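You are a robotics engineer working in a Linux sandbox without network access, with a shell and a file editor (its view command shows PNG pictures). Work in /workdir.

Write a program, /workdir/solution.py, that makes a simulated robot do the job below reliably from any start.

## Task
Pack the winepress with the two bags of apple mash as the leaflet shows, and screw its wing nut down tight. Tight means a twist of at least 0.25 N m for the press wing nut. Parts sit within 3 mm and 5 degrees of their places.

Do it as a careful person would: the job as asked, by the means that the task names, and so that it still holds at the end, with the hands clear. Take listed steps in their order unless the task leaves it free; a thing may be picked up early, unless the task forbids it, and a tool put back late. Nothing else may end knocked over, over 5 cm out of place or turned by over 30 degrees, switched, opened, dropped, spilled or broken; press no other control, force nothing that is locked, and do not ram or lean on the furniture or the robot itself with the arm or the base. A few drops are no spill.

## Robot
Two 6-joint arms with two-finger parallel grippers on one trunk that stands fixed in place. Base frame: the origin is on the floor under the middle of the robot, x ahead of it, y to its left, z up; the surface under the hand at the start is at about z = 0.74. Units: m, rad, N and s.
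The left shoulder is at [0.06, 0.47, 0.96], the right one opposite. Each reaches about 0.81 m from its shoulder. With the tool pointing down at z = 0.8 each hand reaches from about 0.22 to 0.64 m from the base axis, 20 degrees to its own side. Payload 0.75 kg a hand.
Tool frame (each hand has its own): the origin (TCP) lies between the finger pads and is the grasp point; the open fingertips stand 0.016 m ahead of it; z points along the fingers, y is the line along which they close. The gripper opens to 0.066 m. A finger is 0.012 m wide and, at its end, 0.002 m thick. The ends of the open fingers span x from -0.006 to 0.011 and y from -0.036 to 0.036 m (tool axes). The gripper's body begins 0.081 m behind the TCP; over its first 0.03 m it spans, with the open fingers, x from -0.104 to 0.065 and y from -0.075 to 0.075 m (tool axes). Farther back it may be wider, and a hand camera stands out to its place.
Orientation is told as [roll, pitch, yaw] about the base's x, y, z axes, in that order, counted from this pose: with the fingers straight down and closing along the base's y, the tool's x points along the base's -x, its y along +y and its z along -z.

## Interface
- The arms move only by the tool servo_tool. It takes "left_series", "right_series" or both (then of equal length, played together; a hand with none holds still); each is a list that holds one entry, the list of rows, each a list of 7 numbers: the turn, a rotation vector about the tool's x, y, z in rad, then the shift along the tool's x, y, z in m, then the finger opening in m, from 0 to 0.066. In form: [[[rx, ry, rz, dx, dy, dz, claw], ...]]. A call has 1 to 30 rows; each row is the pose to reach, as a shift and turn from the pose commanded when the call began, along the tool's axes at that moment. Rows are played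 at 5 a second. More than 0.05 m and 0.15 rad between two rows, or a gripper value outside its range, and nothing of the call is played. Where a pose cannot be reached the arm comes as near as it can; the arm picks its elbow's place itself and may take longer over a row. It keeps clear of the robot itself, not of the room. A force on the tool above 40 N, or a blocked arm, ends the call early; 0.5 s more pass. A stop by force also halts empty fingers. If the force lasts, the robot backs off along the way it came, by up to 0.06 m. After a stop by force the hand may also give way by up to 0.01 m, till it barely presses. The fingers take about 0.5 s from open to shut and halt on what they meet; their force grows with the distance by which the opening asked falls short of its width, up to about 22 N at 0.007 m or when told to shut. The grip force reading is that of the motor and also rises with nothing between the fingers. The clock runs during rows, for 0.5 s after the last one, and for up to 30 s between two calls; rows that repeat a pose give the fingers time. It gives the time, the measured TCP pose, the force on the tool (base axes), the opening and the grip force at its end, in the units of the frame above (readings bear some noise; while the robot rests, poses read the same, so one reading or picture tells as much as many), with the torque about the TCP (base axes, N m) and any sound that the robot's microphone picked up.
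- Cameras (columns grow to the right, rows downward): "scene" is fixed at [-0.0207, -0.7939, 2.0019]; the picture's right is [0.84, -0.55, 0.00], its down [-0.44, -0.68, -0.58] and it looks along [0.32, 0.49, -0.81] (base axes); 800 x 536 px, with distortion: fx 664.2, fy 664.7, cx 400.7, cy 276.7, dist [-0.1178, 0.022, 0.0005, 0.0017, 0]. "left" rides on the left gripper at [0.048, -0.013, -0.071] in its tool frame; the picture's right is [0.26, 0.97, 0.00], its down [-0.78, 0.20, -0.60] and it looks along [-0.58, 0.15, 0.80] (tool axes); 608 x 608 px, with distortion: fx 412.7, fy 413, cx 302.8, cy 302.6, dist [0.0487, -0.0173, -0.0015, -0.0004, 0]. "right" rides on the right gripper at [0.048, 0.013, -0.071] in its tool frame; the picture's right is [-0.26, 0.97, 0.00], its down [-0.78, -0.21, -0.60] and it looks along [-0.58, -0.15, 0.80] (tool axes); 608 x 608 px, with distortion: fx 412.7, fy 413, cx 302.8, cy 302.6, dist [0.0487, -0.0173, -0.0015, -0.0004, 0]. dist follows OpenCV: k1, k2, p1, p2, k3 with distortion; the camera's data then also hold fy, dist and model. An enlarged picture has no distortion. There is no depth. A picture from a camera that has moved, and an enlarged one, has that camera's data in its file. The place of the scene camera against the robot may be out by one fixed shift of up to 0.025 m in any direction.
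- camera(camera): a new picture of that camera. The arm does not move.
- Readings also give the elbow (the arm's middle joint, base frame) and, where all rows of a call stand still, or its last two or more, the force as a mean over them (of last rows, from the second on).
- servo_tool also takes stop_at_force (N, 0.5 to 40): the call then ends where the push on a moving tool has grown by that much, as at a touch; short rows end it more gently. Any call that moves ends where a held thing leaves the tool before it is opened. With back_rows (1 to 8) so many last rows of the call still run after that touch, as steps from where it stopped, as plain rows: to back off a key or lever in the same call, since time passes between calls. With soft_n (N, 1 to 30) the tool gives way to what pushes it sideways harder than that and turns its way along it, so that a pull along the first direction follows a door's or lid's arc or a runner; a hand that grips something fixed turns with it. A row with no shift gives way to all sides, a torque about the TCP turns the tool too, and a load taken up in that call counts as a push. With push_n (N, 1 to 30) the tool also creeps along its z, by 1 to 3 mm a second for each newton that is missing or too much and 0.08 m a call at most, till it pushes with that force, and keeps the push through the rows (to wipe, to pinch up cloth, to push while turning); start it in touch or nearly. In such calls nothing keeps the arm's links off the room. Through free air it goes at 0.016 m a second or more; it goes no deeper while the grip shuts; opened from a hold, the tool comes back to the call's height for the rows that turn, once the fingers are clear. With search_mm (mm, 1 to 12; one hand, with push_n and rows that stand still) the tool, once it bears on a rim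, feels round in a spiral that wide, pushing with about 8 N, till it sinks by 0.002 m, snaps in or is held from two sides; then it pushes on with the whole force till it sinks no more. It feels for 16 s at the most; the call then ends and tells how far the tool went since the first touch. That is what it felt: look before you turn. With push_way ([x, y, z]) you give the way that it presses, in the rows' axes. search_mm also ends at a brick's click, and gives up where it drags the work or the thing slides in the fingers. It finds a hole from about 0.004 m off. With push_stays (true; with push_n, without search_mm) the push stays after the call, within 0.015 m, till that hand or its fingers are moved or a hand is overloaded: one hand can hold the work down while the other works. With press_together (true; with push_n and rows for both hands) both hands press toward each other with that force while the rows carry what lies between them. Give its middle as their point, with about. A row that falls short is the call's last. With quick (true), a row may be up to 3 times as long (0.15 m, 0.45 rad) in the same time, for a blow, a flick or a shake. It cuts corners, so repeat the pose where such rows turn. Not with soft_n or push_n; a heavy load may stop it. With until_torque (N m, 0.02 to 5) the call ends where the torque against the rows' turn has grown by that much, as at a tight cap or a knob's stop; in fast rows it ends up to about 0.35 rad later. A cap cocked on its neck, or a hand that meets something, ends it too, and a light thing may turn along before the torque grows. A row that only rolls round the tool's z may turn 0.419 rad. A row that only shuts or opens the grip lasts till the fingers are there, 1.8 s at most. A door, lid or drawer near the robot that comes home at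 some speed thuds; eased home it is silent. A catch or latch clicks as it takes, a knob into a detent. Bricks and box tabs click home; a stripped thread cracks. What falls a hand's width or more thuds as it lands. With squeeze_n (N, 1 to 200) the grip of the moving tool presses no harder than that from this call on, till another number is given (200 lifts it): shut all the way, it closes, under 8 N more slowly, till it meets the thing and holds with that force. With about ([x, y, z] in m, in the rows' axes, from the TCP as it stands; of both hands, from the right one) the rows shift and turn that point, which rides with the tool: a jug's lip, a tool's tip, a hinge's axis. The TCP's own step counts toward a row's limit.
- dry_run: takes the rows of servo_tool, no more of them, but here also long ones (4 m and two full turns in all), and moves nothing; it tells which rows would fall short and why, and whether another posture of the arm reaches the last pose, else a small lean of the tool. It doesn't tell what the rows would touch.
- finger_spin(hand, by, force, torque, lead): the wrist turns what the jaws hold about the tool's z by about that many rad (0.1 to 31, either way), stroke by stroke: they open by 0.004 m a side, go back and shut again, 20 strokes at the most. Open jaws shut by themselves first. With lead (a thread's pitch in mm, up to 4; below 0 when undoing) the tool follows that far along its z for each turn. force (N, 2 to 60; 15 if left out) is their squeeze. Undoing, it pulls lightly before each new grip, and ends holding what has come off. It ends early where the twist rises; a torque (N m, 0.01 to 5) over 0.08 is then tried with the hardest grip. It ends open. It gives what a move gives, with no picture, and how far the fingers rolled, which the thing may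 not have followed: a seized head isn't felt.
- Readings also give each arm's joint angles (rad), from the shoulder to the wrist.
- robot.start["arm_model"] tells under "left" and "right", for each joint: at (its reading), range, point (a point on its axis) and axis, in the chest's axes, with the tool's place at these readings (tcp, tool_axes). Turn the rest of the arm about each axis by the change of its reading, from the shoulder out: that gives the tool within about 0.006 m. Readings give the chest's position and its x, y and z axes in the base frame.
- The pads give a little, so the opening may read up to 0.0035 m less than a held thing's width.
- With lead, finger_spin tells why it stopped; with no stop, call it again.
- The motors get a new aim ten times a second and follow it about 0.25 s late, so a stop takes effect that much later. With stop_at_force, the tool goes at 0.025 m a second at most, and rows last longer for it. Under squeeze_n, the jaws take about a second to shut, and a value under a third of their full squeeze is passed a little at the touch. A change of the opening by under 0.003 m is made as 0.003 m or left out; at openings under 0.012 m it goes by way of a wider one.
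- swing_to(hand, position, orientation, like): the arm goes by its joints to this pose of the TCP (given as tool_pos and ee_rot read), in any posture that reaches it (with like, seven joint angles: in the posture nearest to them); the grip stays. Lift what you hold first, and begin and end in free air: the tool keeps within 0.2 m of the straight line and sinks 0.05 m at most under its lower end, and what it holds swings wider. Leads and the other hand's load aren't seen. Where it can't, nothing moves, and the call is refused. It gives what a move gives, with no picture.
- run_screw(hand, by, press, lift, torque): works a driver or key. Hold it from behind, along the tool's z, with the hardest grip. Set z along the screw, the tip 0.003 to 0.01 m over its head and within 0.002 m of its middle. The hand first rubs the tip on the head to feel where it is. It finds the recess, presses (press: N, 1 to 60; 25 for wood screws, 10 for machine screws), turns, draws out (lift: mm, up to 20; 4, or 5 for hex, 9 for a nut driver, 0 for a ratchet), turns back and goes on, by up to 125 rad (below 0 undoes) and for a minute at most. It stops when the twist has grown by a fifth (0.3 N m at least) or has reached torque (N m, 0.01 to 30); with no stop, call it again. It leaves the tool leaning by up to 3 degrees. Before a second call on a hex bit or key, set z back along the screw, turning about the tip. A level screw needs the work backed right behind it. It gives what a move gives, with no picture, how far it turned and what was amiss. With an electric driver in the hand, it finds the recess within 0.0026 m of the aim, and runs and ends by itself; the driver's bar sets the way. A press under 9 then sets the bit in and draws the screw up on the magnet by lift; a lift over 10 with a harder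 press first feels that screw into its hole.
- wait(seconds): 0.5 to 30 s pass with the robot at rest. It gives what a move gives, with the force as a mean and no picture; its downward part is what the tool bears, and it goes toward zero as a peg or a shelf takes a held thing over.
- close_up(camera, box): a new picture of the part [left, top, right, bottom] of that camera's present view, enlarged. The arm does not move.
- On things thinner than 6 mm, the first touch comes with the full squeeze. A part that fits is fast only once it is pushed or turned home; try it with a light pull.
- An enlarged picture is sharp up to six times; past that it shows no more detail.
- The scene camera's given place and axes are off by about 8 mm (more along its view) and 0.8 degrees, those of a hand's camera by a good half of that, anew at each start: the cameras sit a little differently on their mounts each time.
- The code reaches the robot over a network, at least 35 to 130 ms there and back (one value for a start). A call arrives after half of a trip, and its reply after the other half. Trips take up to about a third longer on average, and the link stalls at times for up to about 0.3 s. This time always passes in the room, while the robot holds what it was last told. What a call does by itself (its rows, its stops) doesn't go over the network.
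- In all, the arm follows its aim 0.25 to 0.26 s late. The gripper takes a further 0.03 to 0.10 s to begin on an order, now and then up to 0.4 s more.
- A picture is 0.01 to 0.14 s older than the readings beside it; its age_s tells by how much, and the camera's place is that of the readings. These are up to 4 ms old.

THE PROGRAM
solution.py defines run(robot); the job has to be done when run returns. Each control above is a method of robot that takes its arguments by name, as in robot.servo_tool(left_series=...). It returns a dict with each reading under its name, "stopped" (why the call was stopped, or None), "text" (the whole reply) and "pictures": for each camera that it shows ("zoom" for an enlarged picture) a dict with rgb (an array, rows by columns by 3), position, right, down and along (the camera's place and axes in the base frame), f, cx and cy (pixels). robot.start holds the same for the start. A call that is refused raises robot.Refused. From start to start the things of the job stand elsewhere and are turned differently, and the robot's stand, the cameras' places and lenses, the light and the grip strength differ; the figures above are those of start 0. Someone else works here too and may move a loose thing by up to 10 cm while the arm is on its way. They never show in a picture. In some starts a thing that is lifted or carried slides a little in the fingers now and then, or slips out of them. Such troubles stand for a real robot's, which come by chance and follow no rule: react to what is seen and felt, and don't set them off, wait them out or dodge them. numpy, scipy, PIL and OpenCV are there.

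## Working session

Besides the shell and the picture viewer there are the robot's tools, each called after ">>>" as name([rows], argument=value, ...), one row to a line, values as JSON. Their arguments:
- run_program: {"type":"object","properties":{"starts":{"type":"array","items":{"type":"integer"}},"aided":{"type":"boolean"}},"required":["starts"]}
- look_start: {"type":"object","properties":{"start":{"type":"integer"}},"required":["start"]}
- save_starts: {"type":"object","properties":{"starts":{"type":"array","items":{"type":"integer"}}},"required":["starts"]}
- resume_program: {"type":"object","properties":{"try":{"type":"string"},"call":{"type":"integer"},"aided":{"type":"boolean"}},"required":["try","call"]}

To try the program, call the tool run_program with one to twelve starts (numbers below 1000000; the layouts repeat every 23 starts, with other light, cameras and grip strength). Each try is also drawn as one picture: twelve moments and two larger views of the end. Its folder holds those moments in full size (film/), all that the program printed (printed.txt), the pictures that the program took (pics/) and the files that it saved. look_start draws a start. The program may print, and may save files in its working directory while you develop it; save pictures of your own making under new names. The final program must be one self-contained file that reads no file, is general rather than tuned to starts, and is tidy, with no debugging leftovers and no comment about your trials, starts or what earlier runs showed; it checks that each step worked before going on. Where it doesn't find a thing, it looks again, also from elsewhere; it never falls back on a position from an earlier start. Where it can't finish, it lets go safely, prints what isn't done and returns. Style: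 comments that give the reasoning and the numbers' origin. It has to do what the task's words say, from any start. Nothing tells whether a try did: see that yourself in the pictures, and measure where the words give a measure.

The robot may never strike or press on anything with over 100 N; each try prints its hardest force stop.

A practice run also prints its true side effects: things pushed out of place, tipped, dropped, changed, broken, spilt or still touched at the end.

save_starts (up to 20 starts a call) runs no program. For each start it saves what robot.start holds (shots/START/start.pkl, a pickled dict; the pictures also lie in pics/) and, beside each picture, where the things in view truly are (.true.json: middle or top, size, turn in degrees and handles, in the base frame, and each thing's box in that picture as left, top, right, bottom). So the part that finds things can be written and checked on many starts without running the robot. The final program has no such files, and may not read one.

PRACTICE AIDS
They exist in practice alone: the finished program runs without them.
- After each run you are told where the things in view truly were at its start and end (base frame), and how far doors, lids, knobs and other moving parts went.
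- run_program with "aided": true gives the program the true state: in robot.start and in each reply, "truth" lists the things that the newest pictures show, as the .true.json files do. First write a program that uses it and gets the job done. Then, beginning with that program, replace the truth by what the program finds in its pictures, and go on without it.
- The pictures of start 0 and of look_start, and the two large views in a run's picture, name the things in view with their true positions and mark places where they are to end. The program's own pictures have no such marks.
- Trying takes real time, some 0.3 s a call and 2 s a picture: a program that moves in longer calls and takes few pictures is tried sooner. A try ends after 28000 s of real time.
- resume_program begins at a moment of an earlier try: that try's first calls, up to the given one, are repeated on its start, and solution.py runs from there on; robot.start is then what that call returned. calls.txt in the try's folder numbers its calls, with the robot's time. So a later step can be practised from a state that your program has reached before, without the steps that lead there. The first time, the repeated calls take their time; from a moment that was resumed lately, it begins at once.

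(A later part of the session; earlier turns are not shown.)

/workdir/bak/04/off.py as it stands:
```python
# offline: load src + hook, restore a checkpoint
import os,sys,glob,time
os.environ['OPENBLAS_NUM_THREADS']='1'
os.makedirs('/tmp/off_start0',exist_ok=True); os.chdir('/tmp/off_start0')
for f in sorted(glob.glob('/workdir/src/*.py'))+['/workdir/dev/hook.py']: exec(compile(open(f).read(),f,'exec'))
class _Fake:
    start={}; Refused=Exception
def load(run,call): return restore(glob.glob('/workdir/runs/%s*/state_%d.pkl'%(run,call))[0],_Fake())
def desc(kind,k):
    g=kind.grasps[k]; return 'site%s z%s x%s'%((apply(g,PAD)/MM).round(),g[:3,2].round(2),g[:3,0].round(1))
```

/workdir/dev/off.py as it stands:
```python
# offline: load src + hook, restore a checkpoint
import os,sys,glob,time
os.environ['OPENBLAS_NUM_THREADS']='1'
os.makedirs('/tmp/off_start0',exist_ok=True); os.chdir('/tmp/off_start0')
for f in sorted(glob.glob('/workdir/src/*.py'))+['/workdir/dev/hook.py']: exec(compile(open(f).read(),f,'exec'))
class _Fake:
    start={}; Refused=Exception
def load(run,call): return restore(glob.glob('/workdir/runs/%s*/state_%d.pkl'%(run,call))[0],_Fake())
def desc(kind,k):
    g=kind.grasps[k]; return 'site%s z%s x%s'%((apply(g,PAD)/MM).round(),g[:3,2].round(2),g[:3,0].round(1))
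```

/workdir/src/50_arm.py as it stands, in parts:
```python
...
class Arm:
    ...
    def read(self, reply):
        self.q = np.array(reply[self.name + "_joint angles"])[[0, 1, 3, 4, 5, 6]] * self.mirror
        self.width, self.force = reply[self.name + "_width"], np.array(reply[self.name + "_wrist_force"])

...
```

>>> run_program(starts=[106,107,108,109,110,111], aided=true)

```text
start 106: the program ran to its end; ended at 2041 s after 1377 calls; force stops 0; side effects: none; picture: runs/026_start106/film.png
truly, at the start (base frame, m): apple mash bag middle [0.589, 0.121, 0.774], turned -91.0 degrees; basket half middle [0.665, 0.259, 0.785], turned 90.0 degrees; locking pin middle [0.329, -0.192, 0.768], turned -95.0 degrees; press board middle [0.409, 0.34, 0.755], turned 15.0 degrees; press block middle [0.364, -0.452, 0.751], turned 128.0 degrees; press block middle [0.553, -0.384, 0.751], turned -25.0 degrees; apple mash bag middle [0.325, 0.161, 0.774], turned 133.0 degrees; basket half middle [0.593, -0.135, 0.785], turned -97.0 degrees; locking pin middle [0.324, -0.244, 0.768], turned -95.0 degrees; press board middle [0.471, 0.182, 0.755], turned -20.0 degrees; press block middle [0.295, -0.016, 0.751], turned 145.0 degrees; press block middle [0.537, -0.462, 0.751], turned -152.0 degrees; press wing nut middle [0.452, -0.264, 0.757], turned 121.0 degrees; pin holder middle [0.327, -0.218, 0.755], turned -95.0 degrees
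truly, at the end (base frame, m): basket half middle [0.415, -0.05, 0.841], turned 91.0 degrees; locking pin middle [0.45, -0.125, 0.884], turned 89.0 degrees; press board middle [0.422, -0.05, 0.887], turned 90.0 degrees; press block middle [0.451, -0.022, 0.913], turned 179.0 degrees; press block middle [0.449, -0.077, 0.913], turned -1.0 degrees; apple mash bag middle [0.42, -0.05, 0.838], turned 90.0 degrees; basket half middle [0.484, -0.05, 0.841], turned -90.0 degrees; locking pin middle [0.448, 0.026, 0.884], turned 89.0 degrees; press board middle [0.478, -0.05, 0.887], turned -90.0 degrees; press block middle [0.422, -0.051, 0.935], turned 90.0 degrees; press block middle [0.477, -0.049, 0.935], turned -89.0 degrees; press wing nut middle [0.45, -0.05, 0.963], turned 49.0 degrees; pin holder middle [0.327, -0.218, 0.755], turned -95.0 degrees
Trying again: the right arm was stopped: stopped in row 12 (right hand): the held thing left the tool; the commanded pose is now the measured one.
Trying again: the right arm was stopped: stopped in row 7 (right hand): the held thing left the tool; the commanded pose is now the measured one.
The wing nut is tight, at about 0.53 N m.

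start 107: the program ran to its end; ended at 1950 s after 1346 calls; force stops 0; side effects: none; picture: runs/026_start107/film.png
truly, at the start (base frame, m): apple mash bag middle [0.329, -0.179, 0.774], turned 167.0 degrees; basket half middle [0.667, 0.208, 0.785], turned 173.0 degrees; locking pin middle [0.37, -0.257, 0.768], turned -94.0 degrees; press board middle [0.323, 0.157, 0.755], turned 116.0 degrees; press block middle [0.288, -0.359, 0.751], turned 111.0 degrees; press block middle [0.635, -0.453, 0.751], turned -32.0 degrees; apple mash bag middle [0.46, 0.094, 0.774], turned -111.0 degrees; basket half middle [0.593, -0.058, 0.785], turned 110.0 degrees; locking pin middle [0.366, -0.309, 0.768], turned -94.0 degrees; press board middle [0.507, 0.218, 0.755], turned 3.0 degrees; press block middle [0.39, -0.476, 0.751], turned 89.0 degrees; press block middle [0.549, -0.56, 0.751], turned 93.0 degrees; press wing nut middle [0.477, -0.239, 0.757], turned -96.0 degrees; pin holder middle [0.368, -0.283, 0.755], turned -94.0 degrees
truly, at the end (base frame, m): apple mash bag middle [0.416, -0.101, 0.838], turned 90.0 degrees; basket half middle [0.414, -0.099, 0.841], turned 90.0 degrees; locking pin middle [0.45, -0.175, 0.884], turned -91.0 degrees; press board middle [0.422, -0.1, 0.887], turned 89.0 degrees; press block middle [0.478, -0.099, 0.935], turned 91.0 degrees; press block middle [0.422, -0.101, 0.935], turned 91.0 degrees; apple mash bag middle [0.481, -0.101, 0.838], turned -89.0 degrees; basket half middle [0.485, -0.1, 0.841], turned -90.0 degrees; press board middle [0.478, -0.1, 0.887], turned -90.0 degrees; press block middle [0.45, -0.071, 0.913], turned 0.0 degrees; press block middle [0.449, -0.128, 0.913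], turned 180.0 degrees; press wing nut middle [0.45, -0.1, 0.963], turned -85.0 degrees
The wing nut is tight, at about 0.60 N m.

start 108: the program ran to its end; ended at 2048 s after 1373 calls; force stops 0; side effects: none; picture: runs/026_start108/film.png
truly, at the start (base frame, m): apple mash bag middle [0.33, 0.026, 0.774], turned -97.0 degrees; basket half middle [0.501, 0.198, 0.785], turned -68.0 degrees; locking pin middle [0.386, -0.129, 0.768], turned -95.0 degrees; press board middle [0.37, 0.416, 0.755], turned -93.0 degrees; press block middle [0.354, -0.359, 0.751], turned 111.0 degrees; press block middle [0.422, -0.454, 0.751], turned -23.0 degrees; apple mash bag middle [0.656, 0.339, 0.774], turned 21.0 degrees; basket half middle [0.612, -0.152, 0.785], turned 23.0 degrees; locking pin middle [0.382, -0.181, 0.768], turned -95.0 degrees; press board middle [0.349, 0.267, 0.755], turned 60.0 degrees; press block middle [0.432, -0.342, 0.751], turned -90.0 degrees; press block middle [0.599, -0.378, 0.751], turned 177.0 degrees; press wing nut middle [0.532, -0.286, 0.757], turned -16.0 degrees; pin holder middle [0.384, -0.155, 0.755], turned -95.0 degrees
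truly, at the end (base frame, m): apple mash bag middle [0.53, 0.0, 0.838], turned -89.0 degrees; basket half middle [0.536, 0.0, 0.841], turned -90.0 degrees; locking pin middle [0.5, -0.075, 0.884], turned -89.0 degrees; press board middle [0.471, 0.001, 0.887], turned 89.0 degrees; press block middle [0.5, 0.028, 0.913], turned -1.0 degrees; press block middle [0.472, 0.0, 0.935], turned -88.0 degrees; apple mash bag middle [0.468, 0.001, 0.838], turned 90.0 degrees; basket half middle [0.465, 0.0, 0.841], turned 91.0 degrees; press board middle [0.527, 0.001, 0.887], turned -90.0 degrees; press block middle [0.501, -0.028, 0.913], turned -1.0 degrees; press block middle [0.528, 0.001, 0.935], turned -89.0 degrees; press wing nut middle [0.5, 0.0, 0.963], turned 44.0 degrees
Trying again: the basket half is not where it was.
The wing nut is tight, at about 0.42 N m.

start 109: the program ran to its end; ended at 2216 s after 1550 calls; force stops 0; side effects: none; picture: runs/026_start109/film.png
truly, at the start (base frame, m): apple mash bag middle [0.341, 0.254, 0.774], turned 141.0 degrees; basket half middle [0.585, 0.056, 0.785], turned 48.0 degrees; locking pin middle [0.391, -0.302, 0.768], turned -103.0 degrees; press board middle [0.668, 0.24, 0.755], turned 101.0 degrees; press block middle [0.359, -0.458, 0.751], turned -15.0 degrees; press block middle [0.684, -0.214, 0.751], turned 114.0 degrees; apple mash bag middle [0.36, -0.022, 0.774], turned -173.0 degrees; basket half middle [0.665, -0.416, 0.785], turned 168.0 degrees; locking pin middle [0.38, -0.352, 0.768], turned -103.0 degrees; press board middle [0.549, 0.213, 0.755], turned 45.0 degrees; press block middle [0.365, -0.174, 0.751], turned -90.0 degrees; press block middle [0.504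, -0.422, 0.751], turned 3.0 degrees; press wing nut middle [0.538, -0.228, 0.757], turned 156.0 degrees; pin holder middle [0.385, -0.327, 0.755], turned -103.0 degrees
truly, at the end (base frame, m): apple mash bag middle [0.47, -0.1, 0.838], turned 90.0 degrees; basket half middle [0.465, -0.1, 0.841], turned 90.0 degrees; locking pin middle [0.5, -0.024, 0.884], turned 90.0 degrees; press board middle [0.528, -0.1, 0.887], turned -90.0 degrees; press block middle [0.501, -0.071, 0.913], turned 180.0 degrees; press block middle [0.528, -0.099, 0.935], turned 90.0 degrees; basket half middle [0.536, -0.099, 0.841], turned -90.0 degrees; locking pin middle [0.502, -0.175, 0.884], turned 91.0 degrees; press board middle [0.472, -0.099, 0.887], turned 90.0 degrees; press block middle [0.471, -0.1, 0.935], turned -90.0 degrees; press block middle [0.5, -0.126, 0.913], turned 180.0 degrees; press wing nut middle [0.5, -0.1, 0.963], turned 41.0 degrees
Trying again: the right arm was stopped: stopped in row 5 (right hand): the held thing left the tool; the commanded pose is now the measured one.
Trying again: the right arm fell short of its goal.
Trying again: the right arm fell short of its goal.
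Trying again: the right arm fell short of its goal.
Trying again: the right arm fell short of its goal.
Trying again: the right arm fell short of its goal.
Trying again: the right arm fell short of its goal.
The wing nut is tight, at about 0.42 N m.

start 110: the program ran to its end; ended at 2066 s after 1440 calls; force stops 0; side effects: none; picture: runs/026_start110/film.png
truly, at the start (base frame, m): apple mash bag middle [0.425, 0.236, 0.774], turned -97.0 degrees; basket half middle [0.553, 0.048, 0.785], turned -169.0 degrees; locking pin middle [0.298, -0.246, 0.768], turned -94.0 degrees; press board middle [0.304, 0.235, 0.755], turned 115.0 degrees; press block middle [0.33, -0.028, 0.751], turned 169.0 degrees; press block middle [0.392, -0.357, 0.751], turned -4.0 degrees; apple mash bag middle [0.403, 0.102, 0.774], turned -98.0 degrees; basket half middle [0.58, -0.231, 0.785], turned 103.0 degrees; locking pin middle [0.294, -0.298, 0.768], turned -94.0 degrees; press board middle [0.46, 0.354, 0.755], turned -160.0 degrees; press block middle [0.363, -0.465, 0.751], turned -107.0 degrees; press block middle [0.591, -0.468, 0.751], turned -114.0 degrees; press wing nut middle [0.441, -0.246, 0.757], turned -117.0 degrees; pin holder middle [0.296, -0.272, 0.755], turned -94.0 degrees
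truly, at the end (base frame, m): apple mash bag middle [0.419, -0.05, 0.838], turned 90.0 degrees; basket half middle [0.415, -0.049, 0.841], turned 89.0 degrees; locking pin middle [0.45, -0.125, 0.884], turned 89.0 degrees; press board middle [0.422, -0.049, 0.887], turned 90.0 degrees; press block middle [0.423, -0.051, 0.935], turned -89.0 degrees; press block middle [0.45, -0.077, 0.913], turned 179.0 degrees; basket half middle [0.486, -0.05, 0.841], turned -90.0 degrees; locking pin middle [0.451, 0.025, 0.884], turned 91.0 degrees; press board middle [0.478, -0.05, 0.887], turned -90.0 degrees; press block middle [0.45, -0.022, 0.913], turned 0.0 degrees; press block middle [0.478, -0.049, 0.935], turned -89.0 degrees; press wing nut middle [0.45, -0.05, 0.963], turned 65.0 degrees; pin holder middle [0.296, -0.272, 0.755], turned -94.0 degrees
The wing nut is tight, at about 0.40 N m.

start 111: the program ran to its end; ended at 2150 s after 1386 calls; force stops 0; side effects: none; picture: runs/026_start111/film.png
truly, at the start (base frame, m): apple mash bag middle [0.381, 0.112, 0.774], turned -47.0 degrees; basket half middle [0.721, 0.167, 0.785], turned 55.0 degrees; locking pin middle [0.375, -0.296, 0.768], turned -102.0 degrees; press board middle [0.352, 0.247, 0.755], turned -24.0 degrees; press block middle [0.362, -0.476, 0.751], turned 115.0 degrees; press block middle [0.648, -0.165, 0.751], turned 159.0 degrees; apple mash bag middle [0.507, 0.097, 0.774], turned -22.0 degrees; basket half middle [0.654, -0.35, 0.785], turned 109.0 degrees; locking pin middle [0.364, -0.347, 0.768], turned -102.0 degrees; press board middle [0.529, 0.298, 0.755], turned -161.0 degrees; press block middle [0.489, -0.508, 0.751], turned 80.0 degrees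; press block middle [0.646, -0.514, 0.751], turned 59.0 degrees; press wing nut middle [0.486, -0.269, 0.757], turned 5.0 degrees; pin holder middle [0.369, -0.321, 0.755], turned -102.0 degrees
truly, at the end (base frame, m): apple mash bag middle [0.532, -0.1, 0.838], turned -90.0 degrees; basket half middle [0.535, -0.1, 0.841], turned -90.0 degrees; locking pin middle [0.5, -0.024, 0.884], turned 89.0 degrees; press board middle [0.472, -0.099, 0.887], turned 90.0 degrees; press block middle [0.5, -0.127, 0.913], turned -1.0 degrees; press block middle [0.528, -0.099, 0.935], turned -89.0 degrees; apple mash bag middle [0.471, -0.1, 0.838], turned 89.0 degrees; basket half middle [0.465, -0.099, 0.841], turned 90.0 degrees; locking pin middle [0.5, -0.175, 0.884], turned 87.0 degrees; press board middle [0.528, -0.1, 0.887], turned -90.0 degrees; press block middle [0.501, -0.072, 0.913], turned -1.0 degrees; press block middle [0.472, -0.101, 0.935], turned 91.0 degrees; press wing nut middle [0.5, -0.1, 0.963], turned 50.0 degrees
Trying again: the bag is not where it was.
The wing nut is tight, at about 0.41 N m.
```

```bash
cd /workdir; for s in 106 107 108 109 110 111; do echo "== $s"; grep -E "TROUBLE|SOUND|STOPPED|LOSE|TOOK|STRAIGHT|FINAL|MADE OUT|SET DOWN" runs/026_start$s/log.txt | cut -c1-420; done
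```

```text
== 106
[270 364] SET STRAIGHT
[937 1311] STOPPED servo_tool stopped in row 12 (right hand): the held thing left the tool; the commanded pose is now the measured one
[937 1311] TROUBLE f406 the right arm was stopped: stopped in row 12 (right hand): the held thing left the tool; the commanded pose is now the measured one
[940 1315] LOSE block [0.31 0.   0.79]
[953 1335] MADE OUT f432 block [ 0.3  -0.    0.75] up [ 0.   -1.    0.08] err [1. 1. 1.] tilt 0
[981 1388] SET DOWN True
[1070 1522] STOPPED servo_tool stopped in row 7 (right hand): the held thing left the tool; the commanded pose is now the measured one
[1070 1522] TROUBLE f484 the right arm was stopped: stopped in row 7 (right hand): the held thing left the tool; the commanded pose is now the measured one
[1073 1526] LOSE wing nut [ 0.5  -0.25  0.85]
[1088 1550] MADE OUT f507 wing nut [ 0.48 -0.26  0.76] up [0. 0. 1.] err [-1. -1. -1.] tilt 0
[1377 2040] FINAL boa<-0.5 0 0 | 0> boa<-0.5 -0 0 | 0> bas<-1.5 0 0 | 0> blo<-0.5 1 0 | -0.5> bag<-0 -0 0 | -1> bag<-1 -0 0 | 0> blo<1 -1 0 | -1> blo<-1 -0 0 | -1> bas<-0.5 0 0 | 1> pin<0 0.5 -0 | -1> pin<-2 0.5 0 | -1> blo<0.5 -0 0 | -1.5> win<0 -0 -11 | 4>
== 107
[377 531] SET DOWN True
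[643 912] SET DOWN True
[811 1104] SET STRAIGHT
[1346 1950] FINAL bag<3 1 0 | 0> win<1 -0 7 | 15> bas<0.5 -1 0 | 0> boa<-0.5 -0 0 | -1> blo<-0.5 0 -0 | -0.5> blo<-0.5 0 -0 | -0.5> blo<1 -0 -0 | 0> blo<0 1 -0 | 0> bas<-0.5 0 0 | 0> bag<-0 -1 0 | 1> boa<-0.5 0 0 | 0> pin<-0 -0.5 0 | -1> pin<-1 0.5 0 | -1>
== 108
[157 275] SET DOWN True
[329 517] LOSE basket half [0.5  0.14 0.78]
[329 517] TROUBLE f163 the basket half is not where it was
[343 539] MADE OUT f193 basket half [0.51 0.16 0.79] up [0. 0. 1.] err [3. 0. 2.] tilt 0
[460 674] SET STRAIGHT
[550 816] LOSE pin [0.4  0.09 0.75]
[550 816] SET DOWN True
[564 838] MADE OUT f320 pin [0.4  0.09 0.74] up [ 0.    1.   -0.02] err [ 1. -0.  1.] tilt 90
[899 1292] SET STRAIGHT
[1373 2047] FINAL boa<0.5 -1 -0 | -1> blo<0 0 0 | -1> boa<-1.5 1 0 | 0> blo<1.5 -0 0 | 0.5> blo<-1 -0 0 | -1> bag<-1 0 0 | 1> blo<-0.5 0 0 | -0.5> bag<1 -1 0 | 0> win<-0 0 10 | 15> bas<-0.5 0 -0 | 1> pin<-0 -0.5 0 | 1> bas<0.5 0 0 | 0> pin<0 0.5 -0 | -0>
== 109
[196 316] SET DOWN True
[326 447] SET STRAIGHT
[669 930] SET DOWN True
[766 1084] SET DOWN True
[923 1267] SET STRAIGHT
[949 1326] STOPPED servo_tool stopped in row 5 (right hand): the held thing left the tool; the commanded pose is now the measured one
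[949 1326] TROUBLE f427 the right arm was stopped: stopped in row 5 (right hand): the held thing left the tool; the commanded pose is now the measured one
[952 1330] LOSE block [ 0.33 -0.46  0.77]
[965 1350] MADE OUT f455 block [ 0.34 -0.46  0.75] up [0. 0. 1.] err [ 1.  0. -0.] tilt 0
[1156 1608] SET DOWN True
[1513 2145] TROUBLE f623 the right arm fell short of its goal
[1515 2148] TROUBLE f623 the right arm fell short of its goal
[1517 2151] TROUBLE f623 the right arm fell short of its goal
[1520 2160] TROUBLE f623 the right arm fell short of its goal
[1528 2169] TROUBLE f624 the right arm fell short of its goal
[1532 2180] TROUBLE f624 the right arm fell short of its goal
[1550 2216] FINAL boa<-0.5 -1 -0 | 0> boa<-0.5 0 -0 | 0> win<0 -0 -11 | -4> blo<-0 -2 -0 | 0> blo<1.5 1 0 | -1.5> blo<-0.5 0 0 | -1.5> bag<-1 -0 -0 | 0> bas<0.5 1 0 | 0> bas<-0.5 -0 0 | 0> bag<0 0 0 | 0> pin<0 0.5 0 | -0> pin<2 0.5 0 | 1> blo<1 1 -0 | -0>
== 110
[533 766] SET STRAIGHT
[670 981] SET STRAIGHT
[1440 2066] FINAL boa<-0.5 0 -0 | 0> bag<0 -0 -0 | 0> boa<-0.5 -1 -0 | 0> bag<-1 1 -0 | -1> blo<-0.5 0 -0 | -0.5> win<0 -0 -11 | 5> blo<-0 -1 -0 | -1> bas<0.5 0 -0 | 0> blo<-0 -0 -0 | -0> bas<-0.5 -1 -0 | -1> blo<-0.5 1 0 | -0.5> pin<-0 0.5 0 | -1> pin<1 -0.5 0 | 1>
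== 111
[62 151] LOSE bag [0.38 0.13 0.77]
[62 151] TROUBLE f59 the bag is not where it was
[76 171] MADE OUT f93 bag [0.34 0.2  0.78] up [0. 0. 1.] err [-1. -0.  1.] tilt 0
[98 211] SET DOWN True
[198 355] SET DOWN True
[432 665] SET DOWN True
[763 1131] SET DOWN True
[1044 1589] SET DOWN True
[1386 2150] FINAL boa<-0.5 0 -0 | 0> boa<-0.5 -1 -0 | 0> blo<0.5 -0 -0 | -0.5> win<-0 0 -11 | 5> blo<1 0 -0 | -1> bag<-2 -0 0 | -1> bas<-0.5 0 -0 | 0> blo<0 1 0 | -1> blo<0.5 -0 0 | -0.5> bas<-0.5 -1 -0 | 0> pin<-0 0.5 -0 | -1> pin<-0 0.5 0 | -3> bag<1 0 0 | 0>
```

```bash
cd /workdir; grep -E "PUT.*bag|CHECKED|PICK" runs/026_start107/log.txt | cut -c1-200; echo; tail -62 runs/026_start109/log.txt | cut -c1-200 | head -50
```

```text
[56 126] PICK bag right [0.43 0.08 0.78] site [ 30. -21.  50.] lean 28 
[128 208] PUT f85 bag True 377 0.96 <-0.3 -0.7 0.0 | -0.0 -0.0 0.4> TRUE <-0.0 -1.0 0.0 | 1.0> real 115
[129 208] PICK bag right [ 0.3  -0.19  0.78] site [30. 16. 56.] lean 28 
[248 334] PUT f121 bag True 391 0.92 <-0.8 0.3 0.0 | -0.0 -0.0 0.1> TRUE <-1.0 -0.0 0.0 | 0.0> real 187
[256 356] PUT f125 bag True 238 0.95 <-0.5 0.5 -0.0 | 0.0 0.0 0.5> TRUE <-1.0 -0.0 0.0 | 0.0> real 195
[256 356] PUT f127 bag True 185 0.98 <-0.6 -1.3 0.0 | -0.0 -0.0 0.1> TRUE <-0.0 -1.0 0.0 | 1.0> real 196
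[256 356] CHECKED
[257 356] PICK basket half left [0.64 0.19 0.79] site [61. 12. 86.] lean 44 
[346 471] PICK basket half right [ 0.56 -0.07  0.79] site [ 53. -33.  86.] lean 36 
[378 531] PICK basket half right [ 0.27 -0.17  0.78] site [ 61. -12.  86.] lean 28 
[475 661] PUT f201 bag True 138 0.85 <-1.4 -0.1 0.0 | 0.0 0.0 -0.4> TRUE <-1.0 -0.0 0.0 | 0.0> real 369
[475 661] PUT f207 bag True 150 0.86 <-1.6 -1.0 0.0 | -0.0 -0.0 0.2> TRUE <-0.0 -1.0 0.0 | 1.0> real 371
[475 661] CHECKED
[476 661] PICK pin right [ 0.34 -0.27  0.77] site [ 0.  0. 13.] lean 0 
[529 726] PICK pin right [ 0.33 -0.32  0.77] site [ 0.  0. 13.] lean 28 
[612 859] PUT f276 bag True 152 0.82 <-1.2 0.0 -0.0 | 0.0 0.0 -0.3> TRUE <-1.0 -0.0 0.0 | 0.0> real 478
[612 859] PUT f282 bag True 153 0.97 <-1.2 -0.9 0.0 | -0.0 -0.0 0.7> TRUE <-0.0 -1.0 0.0 | 1.0> real 481
[612 859] CHECKED
[613 859] PICK board left [0.29 0.14 0.76] site [28.  0. 24.] lean 0 
[644 912] PICK board right [0.33 0.03 0.76] site [28. 22. 24.] lean 20 
[694 973] PICK board left [0.48 0.2  0.76] site [28.  0. 24.] lean 60 
[789 1076] PICK board right [ 0.45 -0.11  0.89] site [ 28. -22.  24.] lean 20 
[824 1142] CHECKED
[825 1142] PICK block right [ 0.36 -0.49  0.75] site [-14.   0.  14.] lean 28 
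[885 1240] PICK block right [ 0.51 -0.58  0.75] site [14.  0. 14.] lean 28 
[966 1352] CHECKED
[967 1352] PICK block right [ 0.6  -0.47  0.75] site [14.  0. 14.] lean 20 
[1034 1441] PICK block right [ 0.25 -0.37  0.75] site [-31.   0.  14.] lean 44 
[1091 1524] CHECKED
[1092 1524] PICK wing nut right [ 0.44 -0.25  0.76] site [ 0.  0. 22.] lean 20 
[1341 1935] CHECKED

[1457 2071]   crank 6 F 1.5: angle 152 went 4.8 twist 0.05 [ 0.7 -1.1 -0.2]
[1458 2072]   crank 6 F 1.5: angle 148 went 4.8 twist 0.05 [ 1.  -1.  -1.5]
[1459 2073]   crank 6 F 1.5: angle 142 went 6.0 twist 0.08 [-1.3 -2.  -1.1]
[1460 2074]   crank 6 F 0.0: angle 138 went 4.0 twist 0.18 [-3.5 -4.3  0.6]
[1461 2075]   crank 6 F 0.0: angle 136 went 2.0 twist 0.14 [-2.5 -3.2  0.4]
[1462 2076]   crank 6 F 1.5: angle 132 went 3.3 twist 0.14 [-2.2 -3.2 -0.3]
[1463 2078]   crank 6 F 3.0: angle 124 went 8.7 twist 0.10 [-1.2 -2.2  0.1]
[1464 2079]   crank 6 F 1.5: angle 119 went 5.0 twist 0.17 [-2.1 -3.5 -0.3]
[1465 2080]   crank 6 F 1.5: angle 114 went 4.3 twist 0.21 [-3.4 -3.9 -0.5]
[1466 2081]   crank 6 F 1.5: angle 111 went 3.5 twist 0.12 [-2.1 -2.1  0.1]
[1467 2082]   crank 6 F 3.0: angle 105 went 6.3 twist 0.22 [-3.2 -4.2 -1.6]
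[1468 2083]   crank 6 F 1.5: angle 100 went 4.7 twist 0.18 [-2.6 -3.3  0.2]
[1469 2084]   crank 6 F 1.5: angle 97 went 3.3 twist 0.20 [-2.7 -4.   0.9]
[1470 2086]   crank 6 F 3.0: angle 92 went 5.0 twist 0.08 [-0.8 -1.8 -0.2]
[1471 2087]   crank 6 F 3.0: angle 87 went 4.7 twist 0.19 [-3.1 -3.4 -1. ]
[1472 2088]   crank 6 F 3.0: angle 81 went 5.5 twist 0.21 [-4.  -2.9  0. ]
[1473 2089]   crank 6 F 3.0: angle 75 went 6.3 twist 0.20 [-3.4 -3.7 -0.3]
[1474 2090]   crank 6 F 1.5: angle 71 went 4.5 twist 0.20 [-3.5 -3.8 -1.2]
[1475 2091]   crank 6 F 1.5: angle 65 went 6.0 twist 0.18 [-3.4 -3.8  0.4]
[1481 2102]   crank 6 F 1.5: angle 248 went 4.5 twist 0.23 [4.8 2.9 0.5]
[1482 2103]   crank 6 F 1.5: angle 245 went 3.8 twist 0.25 [5.1 3.8 0.3]
[1483 2104]   crank 6 F 1.5: angle 240 went 4.5 twist 0.24 [5.1 4.  0.5]
[1484 2105]   crank 6 F 1.5: angle 235 went 5.0 twist 0.21 [4.7 2.9 1.8]
[1485 2106]   crank 6 F 1.5: angle 229 went 6.2 twist 0.19 [4.5 4.9 0.9]
[1486 2107]   crank 6 F 0.0: angle 226 went 3.3 twist 0.21 [ 5.1  3.4 -0.1]
[1487 2109]   crank 6 F 1.5: angle 221 went 4.2 twist 0.20 [ 4.9  1.2 -0.3]
[1488 2110]   crank 6 F 1.5: angle 216 went 5.3 twist 0.14 [4.5 4.3 1. ]
[1489 2111]   crank 6 F 1.5: angle 211 went 5.5 twist 0.22 [6.6 3.4 0.7]
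[1490 2112]   crank 6 F 1.5: angle 207 went 3.3 twist 0.17 [5.9 3.7 1.3]
[1491 2113]   crank 6 F 3.0: angle 203 went 4.5 twist 0.22 [7.1 2.4 0.9]
[1492 2114]   crank 6 F 3.0: angle 200 went 3.3 twist 0.25 [8.7 3.3 2.5]
[1493 2116]   crank 6 F 4.5: angle 197 went 2.8 twist 0.27 [9.6 3.1 2.1]
[1494 2117]   crank 6 F 6.0: angle 193 went 4.2 twist 0.29 [9.7 1.5 1.9]
[1495 2118]   crank 6 F 6.0: angle 192 went 0.3 twist 0.33 [11.5  2.2  2. ]
[1496 2120]   crank 6 F 7.5: angle 190 went 2.0 twist 0.33 [11.6  1.8  4.2]
[1497 2121]   crank 6 F 9.0: angle 188 went 2.2 twist 0.39 [12.8  0.4 -0.1]
[1498 2122]   crank 6 F 10.5: angle 188 went 0.3 twist 0.45 [14.7  0.4  0.2]
[1499 2123]   crank 6 F 12.0: angle 185 went 2.5 twist 0.52 [17.2 -0.1  0.1]
[1505 2131] NUT f623 right lean 24 438 0.90 z 206.0 yaw 42 [(0.946, 41.0, 0)]
[1505 2131] checkpoint 1505
[1513 2145] TROUBLE f623 the right arm fell short of its goal
[1515 2148] TROUBLE f623 the right arm fell short of its goal
[1517 2151] TROUBLE f623 the right arm fell short of its goal
[1520 2160] TROUBLE f623 the right arm fell short of its goal
[1525 2160] survey done; missing [] cpu 184
[1525 2160] checkpoint 1525
[1528 2169] TROUBLE f624 the right arm fell short of its goal
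[1532 2180] TROUBLE f624 the right arm fell short of its goal
[1537 2180] survey done; missing [] cpu 184
[1537 2180] checkpoint 1537
```

```bash
cd /workdir; cat dev/hist.py; python3 dev/hist.py 026_start107 2>&1 | tail -40; sed -n '/^\[613 859\] PICK/,/^\[824 1142\] CHECKED/p' runs/026_start107/log.txt | cut -c1-190 | grep -v locate
```

```text
# history of the true deviations of placed parts (world axes) over the views of a run
exec(open('/workdir/dev/off.py').read())
for run in sys.argv[1:]:
    d=glob.glob('/workdir/runs/%s*'%run)[0]; s=int(d.split('start')[-1]); V,_=pickle.load(open(d+'/views.pkl','rb'))
    px,py=_PP[s%23] if s%23 in _PP else np.round(V[0]['press'][:2,3]/.05)*.05
    steps=leaflet_steps(flat(px,py,TABLE)); last={}
    print(run)
    for v in V:
        out=[]
        for t in v['truth']:
            if t['name'] not in KIND: continue
            k,T=true_pose(t)
            for i,places in enumerate(steps):
                for j,p in enumerate(places):
                    if p.kind.shape is not k: continue
                    tg=p.target(p.nearest_turn(T)); dv=(apply(T,k.middle)-apply(tg,k.middle))/MM
                    if norm(dv[:2])<8 and abs(dv[2])<1.6:
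                        cur=(round(dv[0]*2)/2,round(dv[1]*2)/2,round(wrap(yaw_of(inv(tg)@T))/DEG),t.get('tilt') or 0)
                        if last.get((i,j))!=cur: out.append('%s%d(%g %g|%g%s)'%(p.kind.name[:3],j,*cur[:3],' t%g'%cur[3] if cur[3] else '')); last[i,j]=cur
        if out: print('  ',v['call'],'[%s]'%(v['load'] or '-'),' '.join(out))
026_start107
   120 [bag] bag0(0 0|1 t1)
   124 [-] bag0(0 -1|1)
   201 [bag] bag1(-1 -3|-1 t1)
   212 [bag] bag1(2 0|-1)
   244 [-] bag1(1 0|0)
   312 [basket half] bas1(0.5 0|0)
   319 [basket half] bas1(-0.5 1|0)
   326 [basket half] bas1(0.5 -2|0)
   341 [-] bas1(1.5 0|0)
   462 [-] bas0(-1.5 -1|0)
   513 [pin] bas1(0.5 1|-1) pin1(0 0.5|-1) bas0(-1.5 0|0)
   520 [pin] bas0(-0.5 0|0)
   524 [-] pin1(0 0.5|0)
   578 [pin] bas1(0.5 0|0) bas0(-0.5 0|-1)
   585 [pin] pin1(0 0.5|1) pin0(1 0.5|3 t1)
   592 [pin] bas0(-1.5 0|0)
   596 [-] pin0(-1 0.5|2)
   685 [board] boa1(0.5 0|0)
   689 [-] boa1(0.5 1|0)
   749 [board] bag1(-3 -1|0) bas1(-0.5 1|0) pin1(-1 0.5|-1) boa1(0.5 0|-1) pin0(-1 0.5|0) boa0(-2.5 -2|0 t1)
   756 [board] bas0(-0.5 0|0) pin0(-1 -0.5|0)
   759 [board] pin0(-1 0.5|0) boa0(0.5 1|0)
   763 [board] pin1(0 0.5|-1) pin0(-1 -0.5|-1)
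   770 [board] pin0(-1 0.5|0) boa0(-2.5 -1|0 t1)
   773 [board] pin1(-1 0.5|-1) pin0(-1 0.5|-1) boa0(0.5 1|0 t1)
   780 [board] pin1(0 0.5|-1) boa0(0.5 2|0)
   784 [-] boa0(-0.5 2|0)
   799 [board] boa0(0.5 2|0)
   803 [board] boa0(-0.5 0|0)
   807 [-] boa0(-0.5 -1|0)
   876 [block] boa0(-0.5 0|0) blo0(0 1|0)
   941 [block] blo1(-1 -1|0 t1)
   951 [-] blo1(-1 0|0)
   1018 [block] blo1(-2 -0.5|0 t1)
   1029 [-] blo1(0 -0.5|0)
   1072 [block] blo0(0 0.5|0 t1)
   1076 [-] blo0(0 0.5|0)
   1141 [wing nut] win0(0 0|0)
   1330 [-] blo0(0 -0.5|0) blo1(0 0.5|0)
[613 859] PICK board left [0.29 0.14 0.76] site [28.  0. 24.] lean 0 
[634 895]   load f290 True 0.96 slid <-0.0 -0.1 0.3 | 0.0 0.1 0.3> err (-1.0 -0.3 2.1 | 0.4 t0.5) f270 691 0.73 fix [ 0.6 -0.4 -0.5] 0.16 w 16.9 F [-0.2  0.  -1.6]
[636 903]   load f291 True 0.96 slid <0.1 0.1 0.3 | -0.3 -0.2 0.0> err (-0.8 -1.2 1.9 | 0.4 t0.2)  w 16.9 F [-2.3  3.   0.3]
[643 912] SET DOWN True
[643 912] checkpoint 643
[644 912] PICK board right [0.33 0.03 0.76] site [28. 22. 24.] lean 20 
[657 930]   load f296 True 0.99 slid <0.3 -0.2 -0.6 | -0.1 -0.6 0.2> err (0.5 0.2 1.4 | -0.1 t0.4)  w 16.9 F [ 2.1  4.4 -1.9]
[661 949]   watch True [-35. 112. 151.]
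[663 949]   load f298 True 0.94 slid <0.3 -0.2 -0.5 | -0.2 -0.2 -0.1> err (-0.0 0.2 0.7 | -0.2 t0.2) f297 864 0.93 fix [ 0.1  0.  -0.9] 0.15 w 16.9 F [-1.3  0.1 -0.1]
[668 952]   load f300 True 0.96 slid <0.3 -0.2 -0.5 | -0.2 -0.1 -0.1> err (0.4 -0.3 0.2 | 0.1 t0.2) f299 833 0.94 fix [ 0.2  0.3 -0. ] 0.28 w 16.9 F [ 0.8  0.6 -3. ]
[668 952]  guided <0.5 -0.8 1.2 | -0.2 0.1 0.1> true <0.1 -0.5 1.0 | 0.0>
[675 958]   load f302 True 0.94 slid <0.3 -0.2 -0.5 | -0.2 -0.4 -0.0> err (-0.1 0.0 1.1 | -0.2 t0.4) f301 938 0.93 fix [ 0.1  0.7 -0. ] 0.23 w 16.9 F [-1.5 -2.3 -0.2]
[675 958]  guided <0.0 -0.5 -0.9 | 0.1 -0.4 -0.2> true <0.1 -0.6 -2.0 | 0.0>
[682 964]   load f304 True 0.92 slid <0.3 -0.2 -0.6 | -0.3 -0.2 -0.0> err (0.1 0.2 1.2 | -0.2 t0.4) f303 971 0.93 fix [-0.1  0.3 -0.4] 0.15 w 16.9 F [-1.9 -1.6 -0.5]
[682 964]  guided <0.7 -0.3 0.2 | -0.4 0.0 -0.2> true <0.6 -0.5 -1.0 | 0.0>
[686 967]   load f306 True 0.90 slid <0.3 -0.2 -0.5 | -0.4 -0.2 -0.1> err (0.5 -0.5 0.6 | 0.0 t0.2) f305 988 0.93 fix [-0.3  0.6 -0.2] 0.23 w 16.9 F [-0.2 -1.3 11.7]
[686 967]  pressed <-0.3 -0.0 0.6 | -0.2 0.1 0.0> true <-0.8 0.5 0.0 | 0.0>
[686 967]  centred <0.0 -0.5 0.6 | -0.2 0.1 0.0> true <-0.5 -0.0 0.0 | 0.0>
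[693 973] PUT f310 board True 677 0.93 <-0.1 -0.6 0.2 | -0.0 -0.0 0.2> TRUE <-0.5 -1.0 0.0 | 0.0> real 547
[693 973] checkpoint 693
[694 973] PICK board left [0.48 0.2  0.76] site [28.  0. 24.] lean 60 
[709 997]   load f314 True 0.83 slid <0.3 -0.2 0.9 | -0.7 0.3 0.2> err (-0.7 0.4 1.8 | 0.4 t1.0) f308 865 0.91 fix [ 0.   0.3 -0.4] 0.12 w 16.9 F [ 1.7 -0.5 -3.3]
[715 1020]   watch True [ -8. -48. 176.]
[717 1020]   load f316 True 0.87 slid <0.0 0.1 0.3 | -0.0 0.3 -0.0> err (0.4 -0.3 0.6 | 0.0 t1.0) f315 527 0.70 fix [ 0.1 -0.6  0.3] 0.16 w 16.9 F [-0.8 -0.3 -0.8]
[724 1025]   load f318 True 0.88 slid <0.1 -0.1 0.6 | -0.5 0.3 0.1> err (0.0 0.0 0.4 | 0.1 t0.5) f317 558 0.70 fix [-0.1 -0.1  0.3] 0.29 w 16.9 F [ 5.6 -5.4 -2.3]
[724 1025]  guided <-2.0 0.7 -3.6 | -0.4 0.4 0.1> true <-2.0 0.7 -4.0 | 0.0>
[729 1029]   load f325 True 0.71 slid <0.1 -0.1 0.4 | 0.1 0.1 -0.2> err (0.0 0.4 1.0 | -0.3 t0.7) f319 535 0.67 fix [-0.6 -0.8  0.4] 0.13 w 16.9 F [-3.2  2.7 -0.5]
[736 1035]   load f327 True 0.71 slid <0.2 -0.1 0.6 | -0.7 0.1 0.1> err (-0.3 0.5 0.2 | 0.1 t0.9) f326 487 0.68 fix [ 0.2 -0.7  0.4] 0.19 w 16.9 F [-3.4  3.8 -0.1]
[743 1041]   load f329 True 0.75 slid <0.1 -0.1 0.5 | -0.2 0.1 0.1> err (-0.3 -0.4 0.2 | 0.5 t0.7) f328 506 0.71 fix [-0.4 -0.8  0. ] 0.11 w 16.9 F [-3.3  3.6 -0.4]
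[743 1041]  guided <-1.3 -0.7 -1.8 | 0.6 0.3 -0.5> true <-1.0 -0.3 -2.0 | -1.0>tilt1
[750 1047]   load f331 True 0.76 slid <-0.0 -0.3 0.4 | -1.3 -0.3 -0.5> err (-0.3 0.0 0.1 | -0.6 t0.8) f330 292 0.86 fix [-0.3 -0.9  0.1] 0.25 w 16.9 F [-4.7  3.2  0.6]
[757 1053]   load f333 True 0.76 slid <-0.1 -0.2 0.4 | -1.3 -0.1 -0.4> err (0.2 -0.0 1.0 | -0.6 t0.1) f332 322 0.75 fix [-0.2 -0.9 -0.1] 0.12 w 16.9 F [ 5.7 -4.6 -2.8]
[757 1053]  guided <-0.4 -0.4 -0.0 | -0.1 -0.1 0.4> true <-0.6 -0.4 -1.0 | 1.0>
[760 1054]   load f335 True 0.72 slid <-0.2 -0.0 0.6 | -1.8 -0.1 -0.3> err (-0.3 0.1 0.7 | 0.0 t0.9) f334 394 0.80 fix [-0.2 -1.3  0.2] 0.10 w 16.9 F [-4.3  4.   0.4]
[760 1054]  pressed <1.0 0.7 0.7 | -0.7 -0.5 0.0> true <1.3 0.6 0.0 | 0.0>
[764 1057]   load f337 True 0.71 slid <0.1 -0.4 0.4 | -1.2 -0.1 -0.1> err (0.4 0.0 -0.3 | 0.3 t0.7) f336 345 0.76 fix [ 0.1 -1.   1. ] 0.14 w 16.9 F [ 3.8 -3.1 -1.3]
[771 1063]   load f339 True 0.76 slid <-0.1 -0.0 0.5 | -0.7 -0.3 -0.3> err (-0.3 -0.2 0.0 | -0.5 t1.0) f338 326 0.81 fix [-0.3 -1.2  0.7] 0.08 w 16.9 F [-2.1  1.4  0.7]
[774 1064]   load f346 True 0.69 slid <0.1 -0.3 0.6 | -0.9 -0.0 -0.0> err (0.1 -0.1 0.2 | 0.2 t0.8) f340 395 0.80 fix [ 0.2 -0.5 -0.3] 0.10 w 16.9 F [ 2.7 -2.8 -2.9]
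[781 1070]   load f348 True 0.67 slid <0.1 -0.3 0.6 | -0.9 -0.1 -0.1> err (-0.3 -0.3 0.7 | -0.0 t0.7) f347 426 0.81 fix [-0.3 -0.9  0.2] 0.10 w 16.9 F [-2.3  1.1  0.5]
[781 1070]  centred <0.2 1.7 1.7 | 0.3 -0.6 -0.0> true <0.5 2.0 1.0 | 0.0>
[788 1076] PUT f352 board True 475 0.93 <0.0 1.9 0.1 | 0.0 -0.0 0.1> TRUE <-0.5 2.0 -0.0 | 0.0> real 625
[788 1076] checkpoint 788
[789 1076] PICK board right [ 0.45 -0.11  0.89] site [ 28. -22.  24.] lean 20 
[798 1096]   watch True [-144.   92.  121.]
[800 1096]   load f360 True 0.87 slid <0.1 1.0 0.6 | 0.0 -0.4 0.2> err (-0.2 0.2 0.1 | 0.2 t0.6) f359 725 0.82 fix [ 0.1  0.3 -0.2] 0.16 w 16.9 F [-1.7 -2.2  4.3]
[804 1098]   load f362 True 0.90 slid <0.1 1.0 0.5 | 0.1 -0.5 0.2> err (0.1 -0.1 0.2 | -0.0 t0.5) f361 691 0.82 fix [-0.3 -0.  -1.1] 0.20 w 16.9 F [ 3.7  3.  -1.5]
[804 1098]  centred <-0.4 -0.1 0.2 | 0.2 -0.5 -0.0> true <-0.5 0.0 0.0 | 0.0>
[811 1104] PUT f366 board True 616 0.91 <-0.6 -0.6 0.1 | 0.0 -0.1 -0.2> TRUE <-0.5 -1.0 0.0 | 0.0> real 651
[811 1104] SET STRAIGHT
[811 1104] checkpoint 811
[824 1142] EXAMINE [ 0.42 -0.11  0.87] 3
[824 1142] PUT f370 basket half True 1024 0.84 <1.0 -0.5 -0.0 | -0.0 -0.0 0.4> TRUE <0.5 -1.0 0.0 | 0.0> real 668
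[824 1142] PUT f372 board True 464 0.92 <-0.4 0.2 0.1 | -0.0 -0.0 -0.6> TRUE <-0.5 -0.0 0.0 | -1.0> real 669
[824 1142] PUT f374 basket half True 693 0.83 <0.2 0.4 -0.0 | -0.0 -0.0 0.0> TRUE <-0.5 0.0 0.0 | 0.0> real 670
[824 1142] PUT f376 board True 432 0.90 <-0.5 -0.7 0.1 | 0.0 -0.1 -0.2> TRUE <-0.5 -1.0 0.0 | 0.0> real 671
[824 1142] PUT f378 pin True 158 0.85 <0.2 -0.6 -0.0 | 0.0 0.0 -0.6> TRUE <-0.0 -0.5 0.0 | -1.0> real 672
[824 1142] PUT f380 pin True 98 0.87 <-0.7 0.6 -0.0 | 0.0 -0.0 -0.2> TRUE <-1.0 0.5 0.0 | -1.0> real 672
[824 1142] CHECKED
```

```bash
cd /workdir; cat > /tmp/h.py <<'E'
exec(open('/workdir/dev/off.py').read())
V,_=pickle.load(open('/workdir/runs/026_start107/views.pkl','rb'))
for v in V:
    if 560<v['call']<830:
        b=[(np.round(t['centre'],3).tolist(),t['yaw'],t.get('tilt')) for t in v['truth'] if 'bag' in t['name'] and t['centre'][0]<.45]
        print(v['call'],v['arm'][0],v['load'],b)
E
python3 /tmp/h.py | awk '{k=$4$5$6$7$8; if(k!=p) print; p=k}'; sed -n '/^\[529 726\] PICK/,/^\[612 859\] CHECKED/p' runs/026_start107/log.txt | cut -c1-190 | grep -E "guided|pressed|PUT|CAUGHT|centred"
```

```text
565 r pin [([0.42, -0.1, 0.838], 90.0, 0)]
749 l board [([0.416, -0.101, 0.838], 90.0, 0)]
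[559 782]  guided <0.7 0.4 -0.7 | -0.4 -0.4 0.1> true <1.0 -0.3 -1.0 | 0.9>
[573 793]  guided <0.4 -0.0 0.6 | 0.0 -0.0 -0.3> true <1.1 -0.3 0.0 | 1.5>tilt1
[586 806]  pressed <0.7 0.2 0.3 | -0.1 0.0 0.7> true <1.0 0.7 0.0 | 1.5>tilt1
[593 813]  centred <-0.4 -0.2 1.8 | -0.2 0.4 -0.1> true <0.0 -0.5 2.0 | 1.0>tilt1
[600 818] PUT f272 pin True 171 0.94 <-0.9 0.6 -0.0 | 0.0 -0.0 1.4> TRUE <-1.0 0.5 0.0 | 2.0> real 463
[612 859] PUT f276 bag True 152 0.82 <-1.2 0.0 -0.0 | 0.0 0.0 -0.3> TRUE <-1.0 -0.0 0.0 | 0.0> real 478
[612 859] PUT f278 basket half True 1070 0.78 <-0.2 0.0 0.0 | 0.0 -0.0 0.2> TRUE <-0.5 -0.0 0.0 | 0.0> real 478
[612 859] PUT f280 basket half True 946 0.85 <-1.0 0.2 -0.0 | -0.0 -0.0 -0.5> TRUE <-1.5 0.0 0.0 | 0.0> real 479
[612 859] PUT f282 bag True 153 0.97 <-1.2 -0.9 0.0 | -0.0 -0.0 0.7> TRUE <-0.0 -1.0 0.0 | 1.0> real 481
[612 859] PUT f284 pin True 140 0.85 <0.5 -0.4 0.0 | -0.0 0.0 1.3> TRUE <-0.0 -0.5 0.0 | 1.0> real 481
[612 859] PUT f286 pin True 109 0.89 <-0.8 0.4 0.0 | 0.0 -0.0 1.7> TRUE <-1.0 0.5 0.0 | 2.0> real 482
```

```bash
cd /workdir; python3 /tmp/h.py | awk '$1>640 && $1<800' | cut -c1-100
```

```text
643 l None [([0.42, -0.1, 0.838], 90.0, 0)]
647 r None [([0.42, -0.1, 0.838], 90.0, 0)]
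650 r None [([0.42, -0.1, 0.838], 90.0, 0)]
653 r None [([0.42, -0.1, 0.838], 90.0, 0)]
657 r board [([0.42, -0.1, 0.838], 90.0, 0)]
662 r board [([0.42, -0.1, 0.838], 90.0, 0)]
663 l None [([0.42, -0.1, 0.838], 90.0, 0)]
667 r board [([0.42, -0.1, 0.838], 90.0, 0)]
668 l None [([0.42, -0.1, 0.838], 90.0, 0)]
674 r board [([0.42, -0.1, 0.838], 90.0, 0)]
675 l None [([0.42, -0.1, 0.838], 90.0, 0)]
681 r board [([0.42, -0.1, 0.838], 90.0, 0)]
682 l None [([0.42, -0.1, 0.838], 90.0, 0)]
685 r board [([0.42, -0.1, 0.838], 90.0, 0)]
686 l None [([0.42, -0.1, 0.838], 90.0, 0)]
689 r None [([0.42, -0.1, 0.838], 90.0, 0)]
690 l None [([0.42, -0.1, 0.838], 90.0, 0)]
692 r None [([0.42, -0.1, 0.838], 90.0, 0)]
693 l None [([0.42, -0.1, 0.838], 90.0, 0)]
698 l None [([0.42, -0.1, 0.838], 90.0, 0)]
700 l None [([0.42, -0.1, 0.838], 90.0, 0)]
706 l None [([0.42, -0.1, 0.838], 90.0, 0)]
709 l board [([0.42, -0.1, 0.838], 90.0, 0)]
716 l board [([0.42, -0.1, 0.838], 90.0, 0)]
717 r None [([0.42, -0.1, 0.838], 90.0, 0)]
723 l board [([0.42, -0.1, 0.838], 90.0, 0)]
724 r None [([0.42, -0.1, 0.838], 90.0, 0)]
728 l board [([0.42, -0.1, 0.838], 90.0, 0)]
729 r None [([0.42, -0.1, 0.838], 90.0, 0)]
735 l board [([0.42, -0.1, 0.838], 90.0, 0)]
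736 r None [([0.42, -0.1, 0.838], 90.0, 0)]
742 l board [([0.42, -0.1, 0.838], 90.0, 0)]
743 r None [([0.42, -0.1, 0.838], 90.0, 0)]
749 l board [([0.416, -0.101, 0.838], 90.0, 0)]
750 r None [([0.416, -0.101, 0.838], 90.0, 0)]
756 l board [([0.416, -0.101, 0.838], 90.0, 0)]
757 r None [([0.416, -0.101, 0.838], 90.0, 0)]
759 l board [([0.416, -0.101, 0.838], 90.0, 0)]
760 r None [([0.416, -0.101, 0.838], 90.0, 0)]
763 l board [([0.416, -0.101, 0.838], 90.0, 0)]
764 r None [([0.416, -0.101, 0.838], 90.0, 0)]
770 l board [([0.416, -0.101, 0.838], 90.0, 0)]
771 r None [([0.416, -0.101, 0.838], 90.0, 0)]
773 l board [([0.416, -0.101, 0.838], 90.0, 0)]
774 r None [([0.416, -0.101, 0.838], 90.0, 0)]
780 l board [([0.416, -0.101, 0.838], 90.0, 0)]
781 r None [([0.416, -0.101, 0.838], 90.0, 0)]
784 l None [([0.416, -0.101, 0.838], 90.0, 0)]
785 r None [([0.416, -0.101, 0.838], 90.0, 0)]
787 l None [([0.416, -0.101, 0.838], 90.0, 0)]
788 r None [([0.416, -0.101, 0.838], 90.0, 0)]
792 r None [([0.416, -0.101, 0.838], 90.0, 0)]
794 r None [([0.416, -0.101, 0.838], 90.0, 0)]
796 r None [([0.416, -0.101, 0.838], 90.0, 0)]
799 r board [([0.416, -0.101, 0.838], 90.0, 0)]
```

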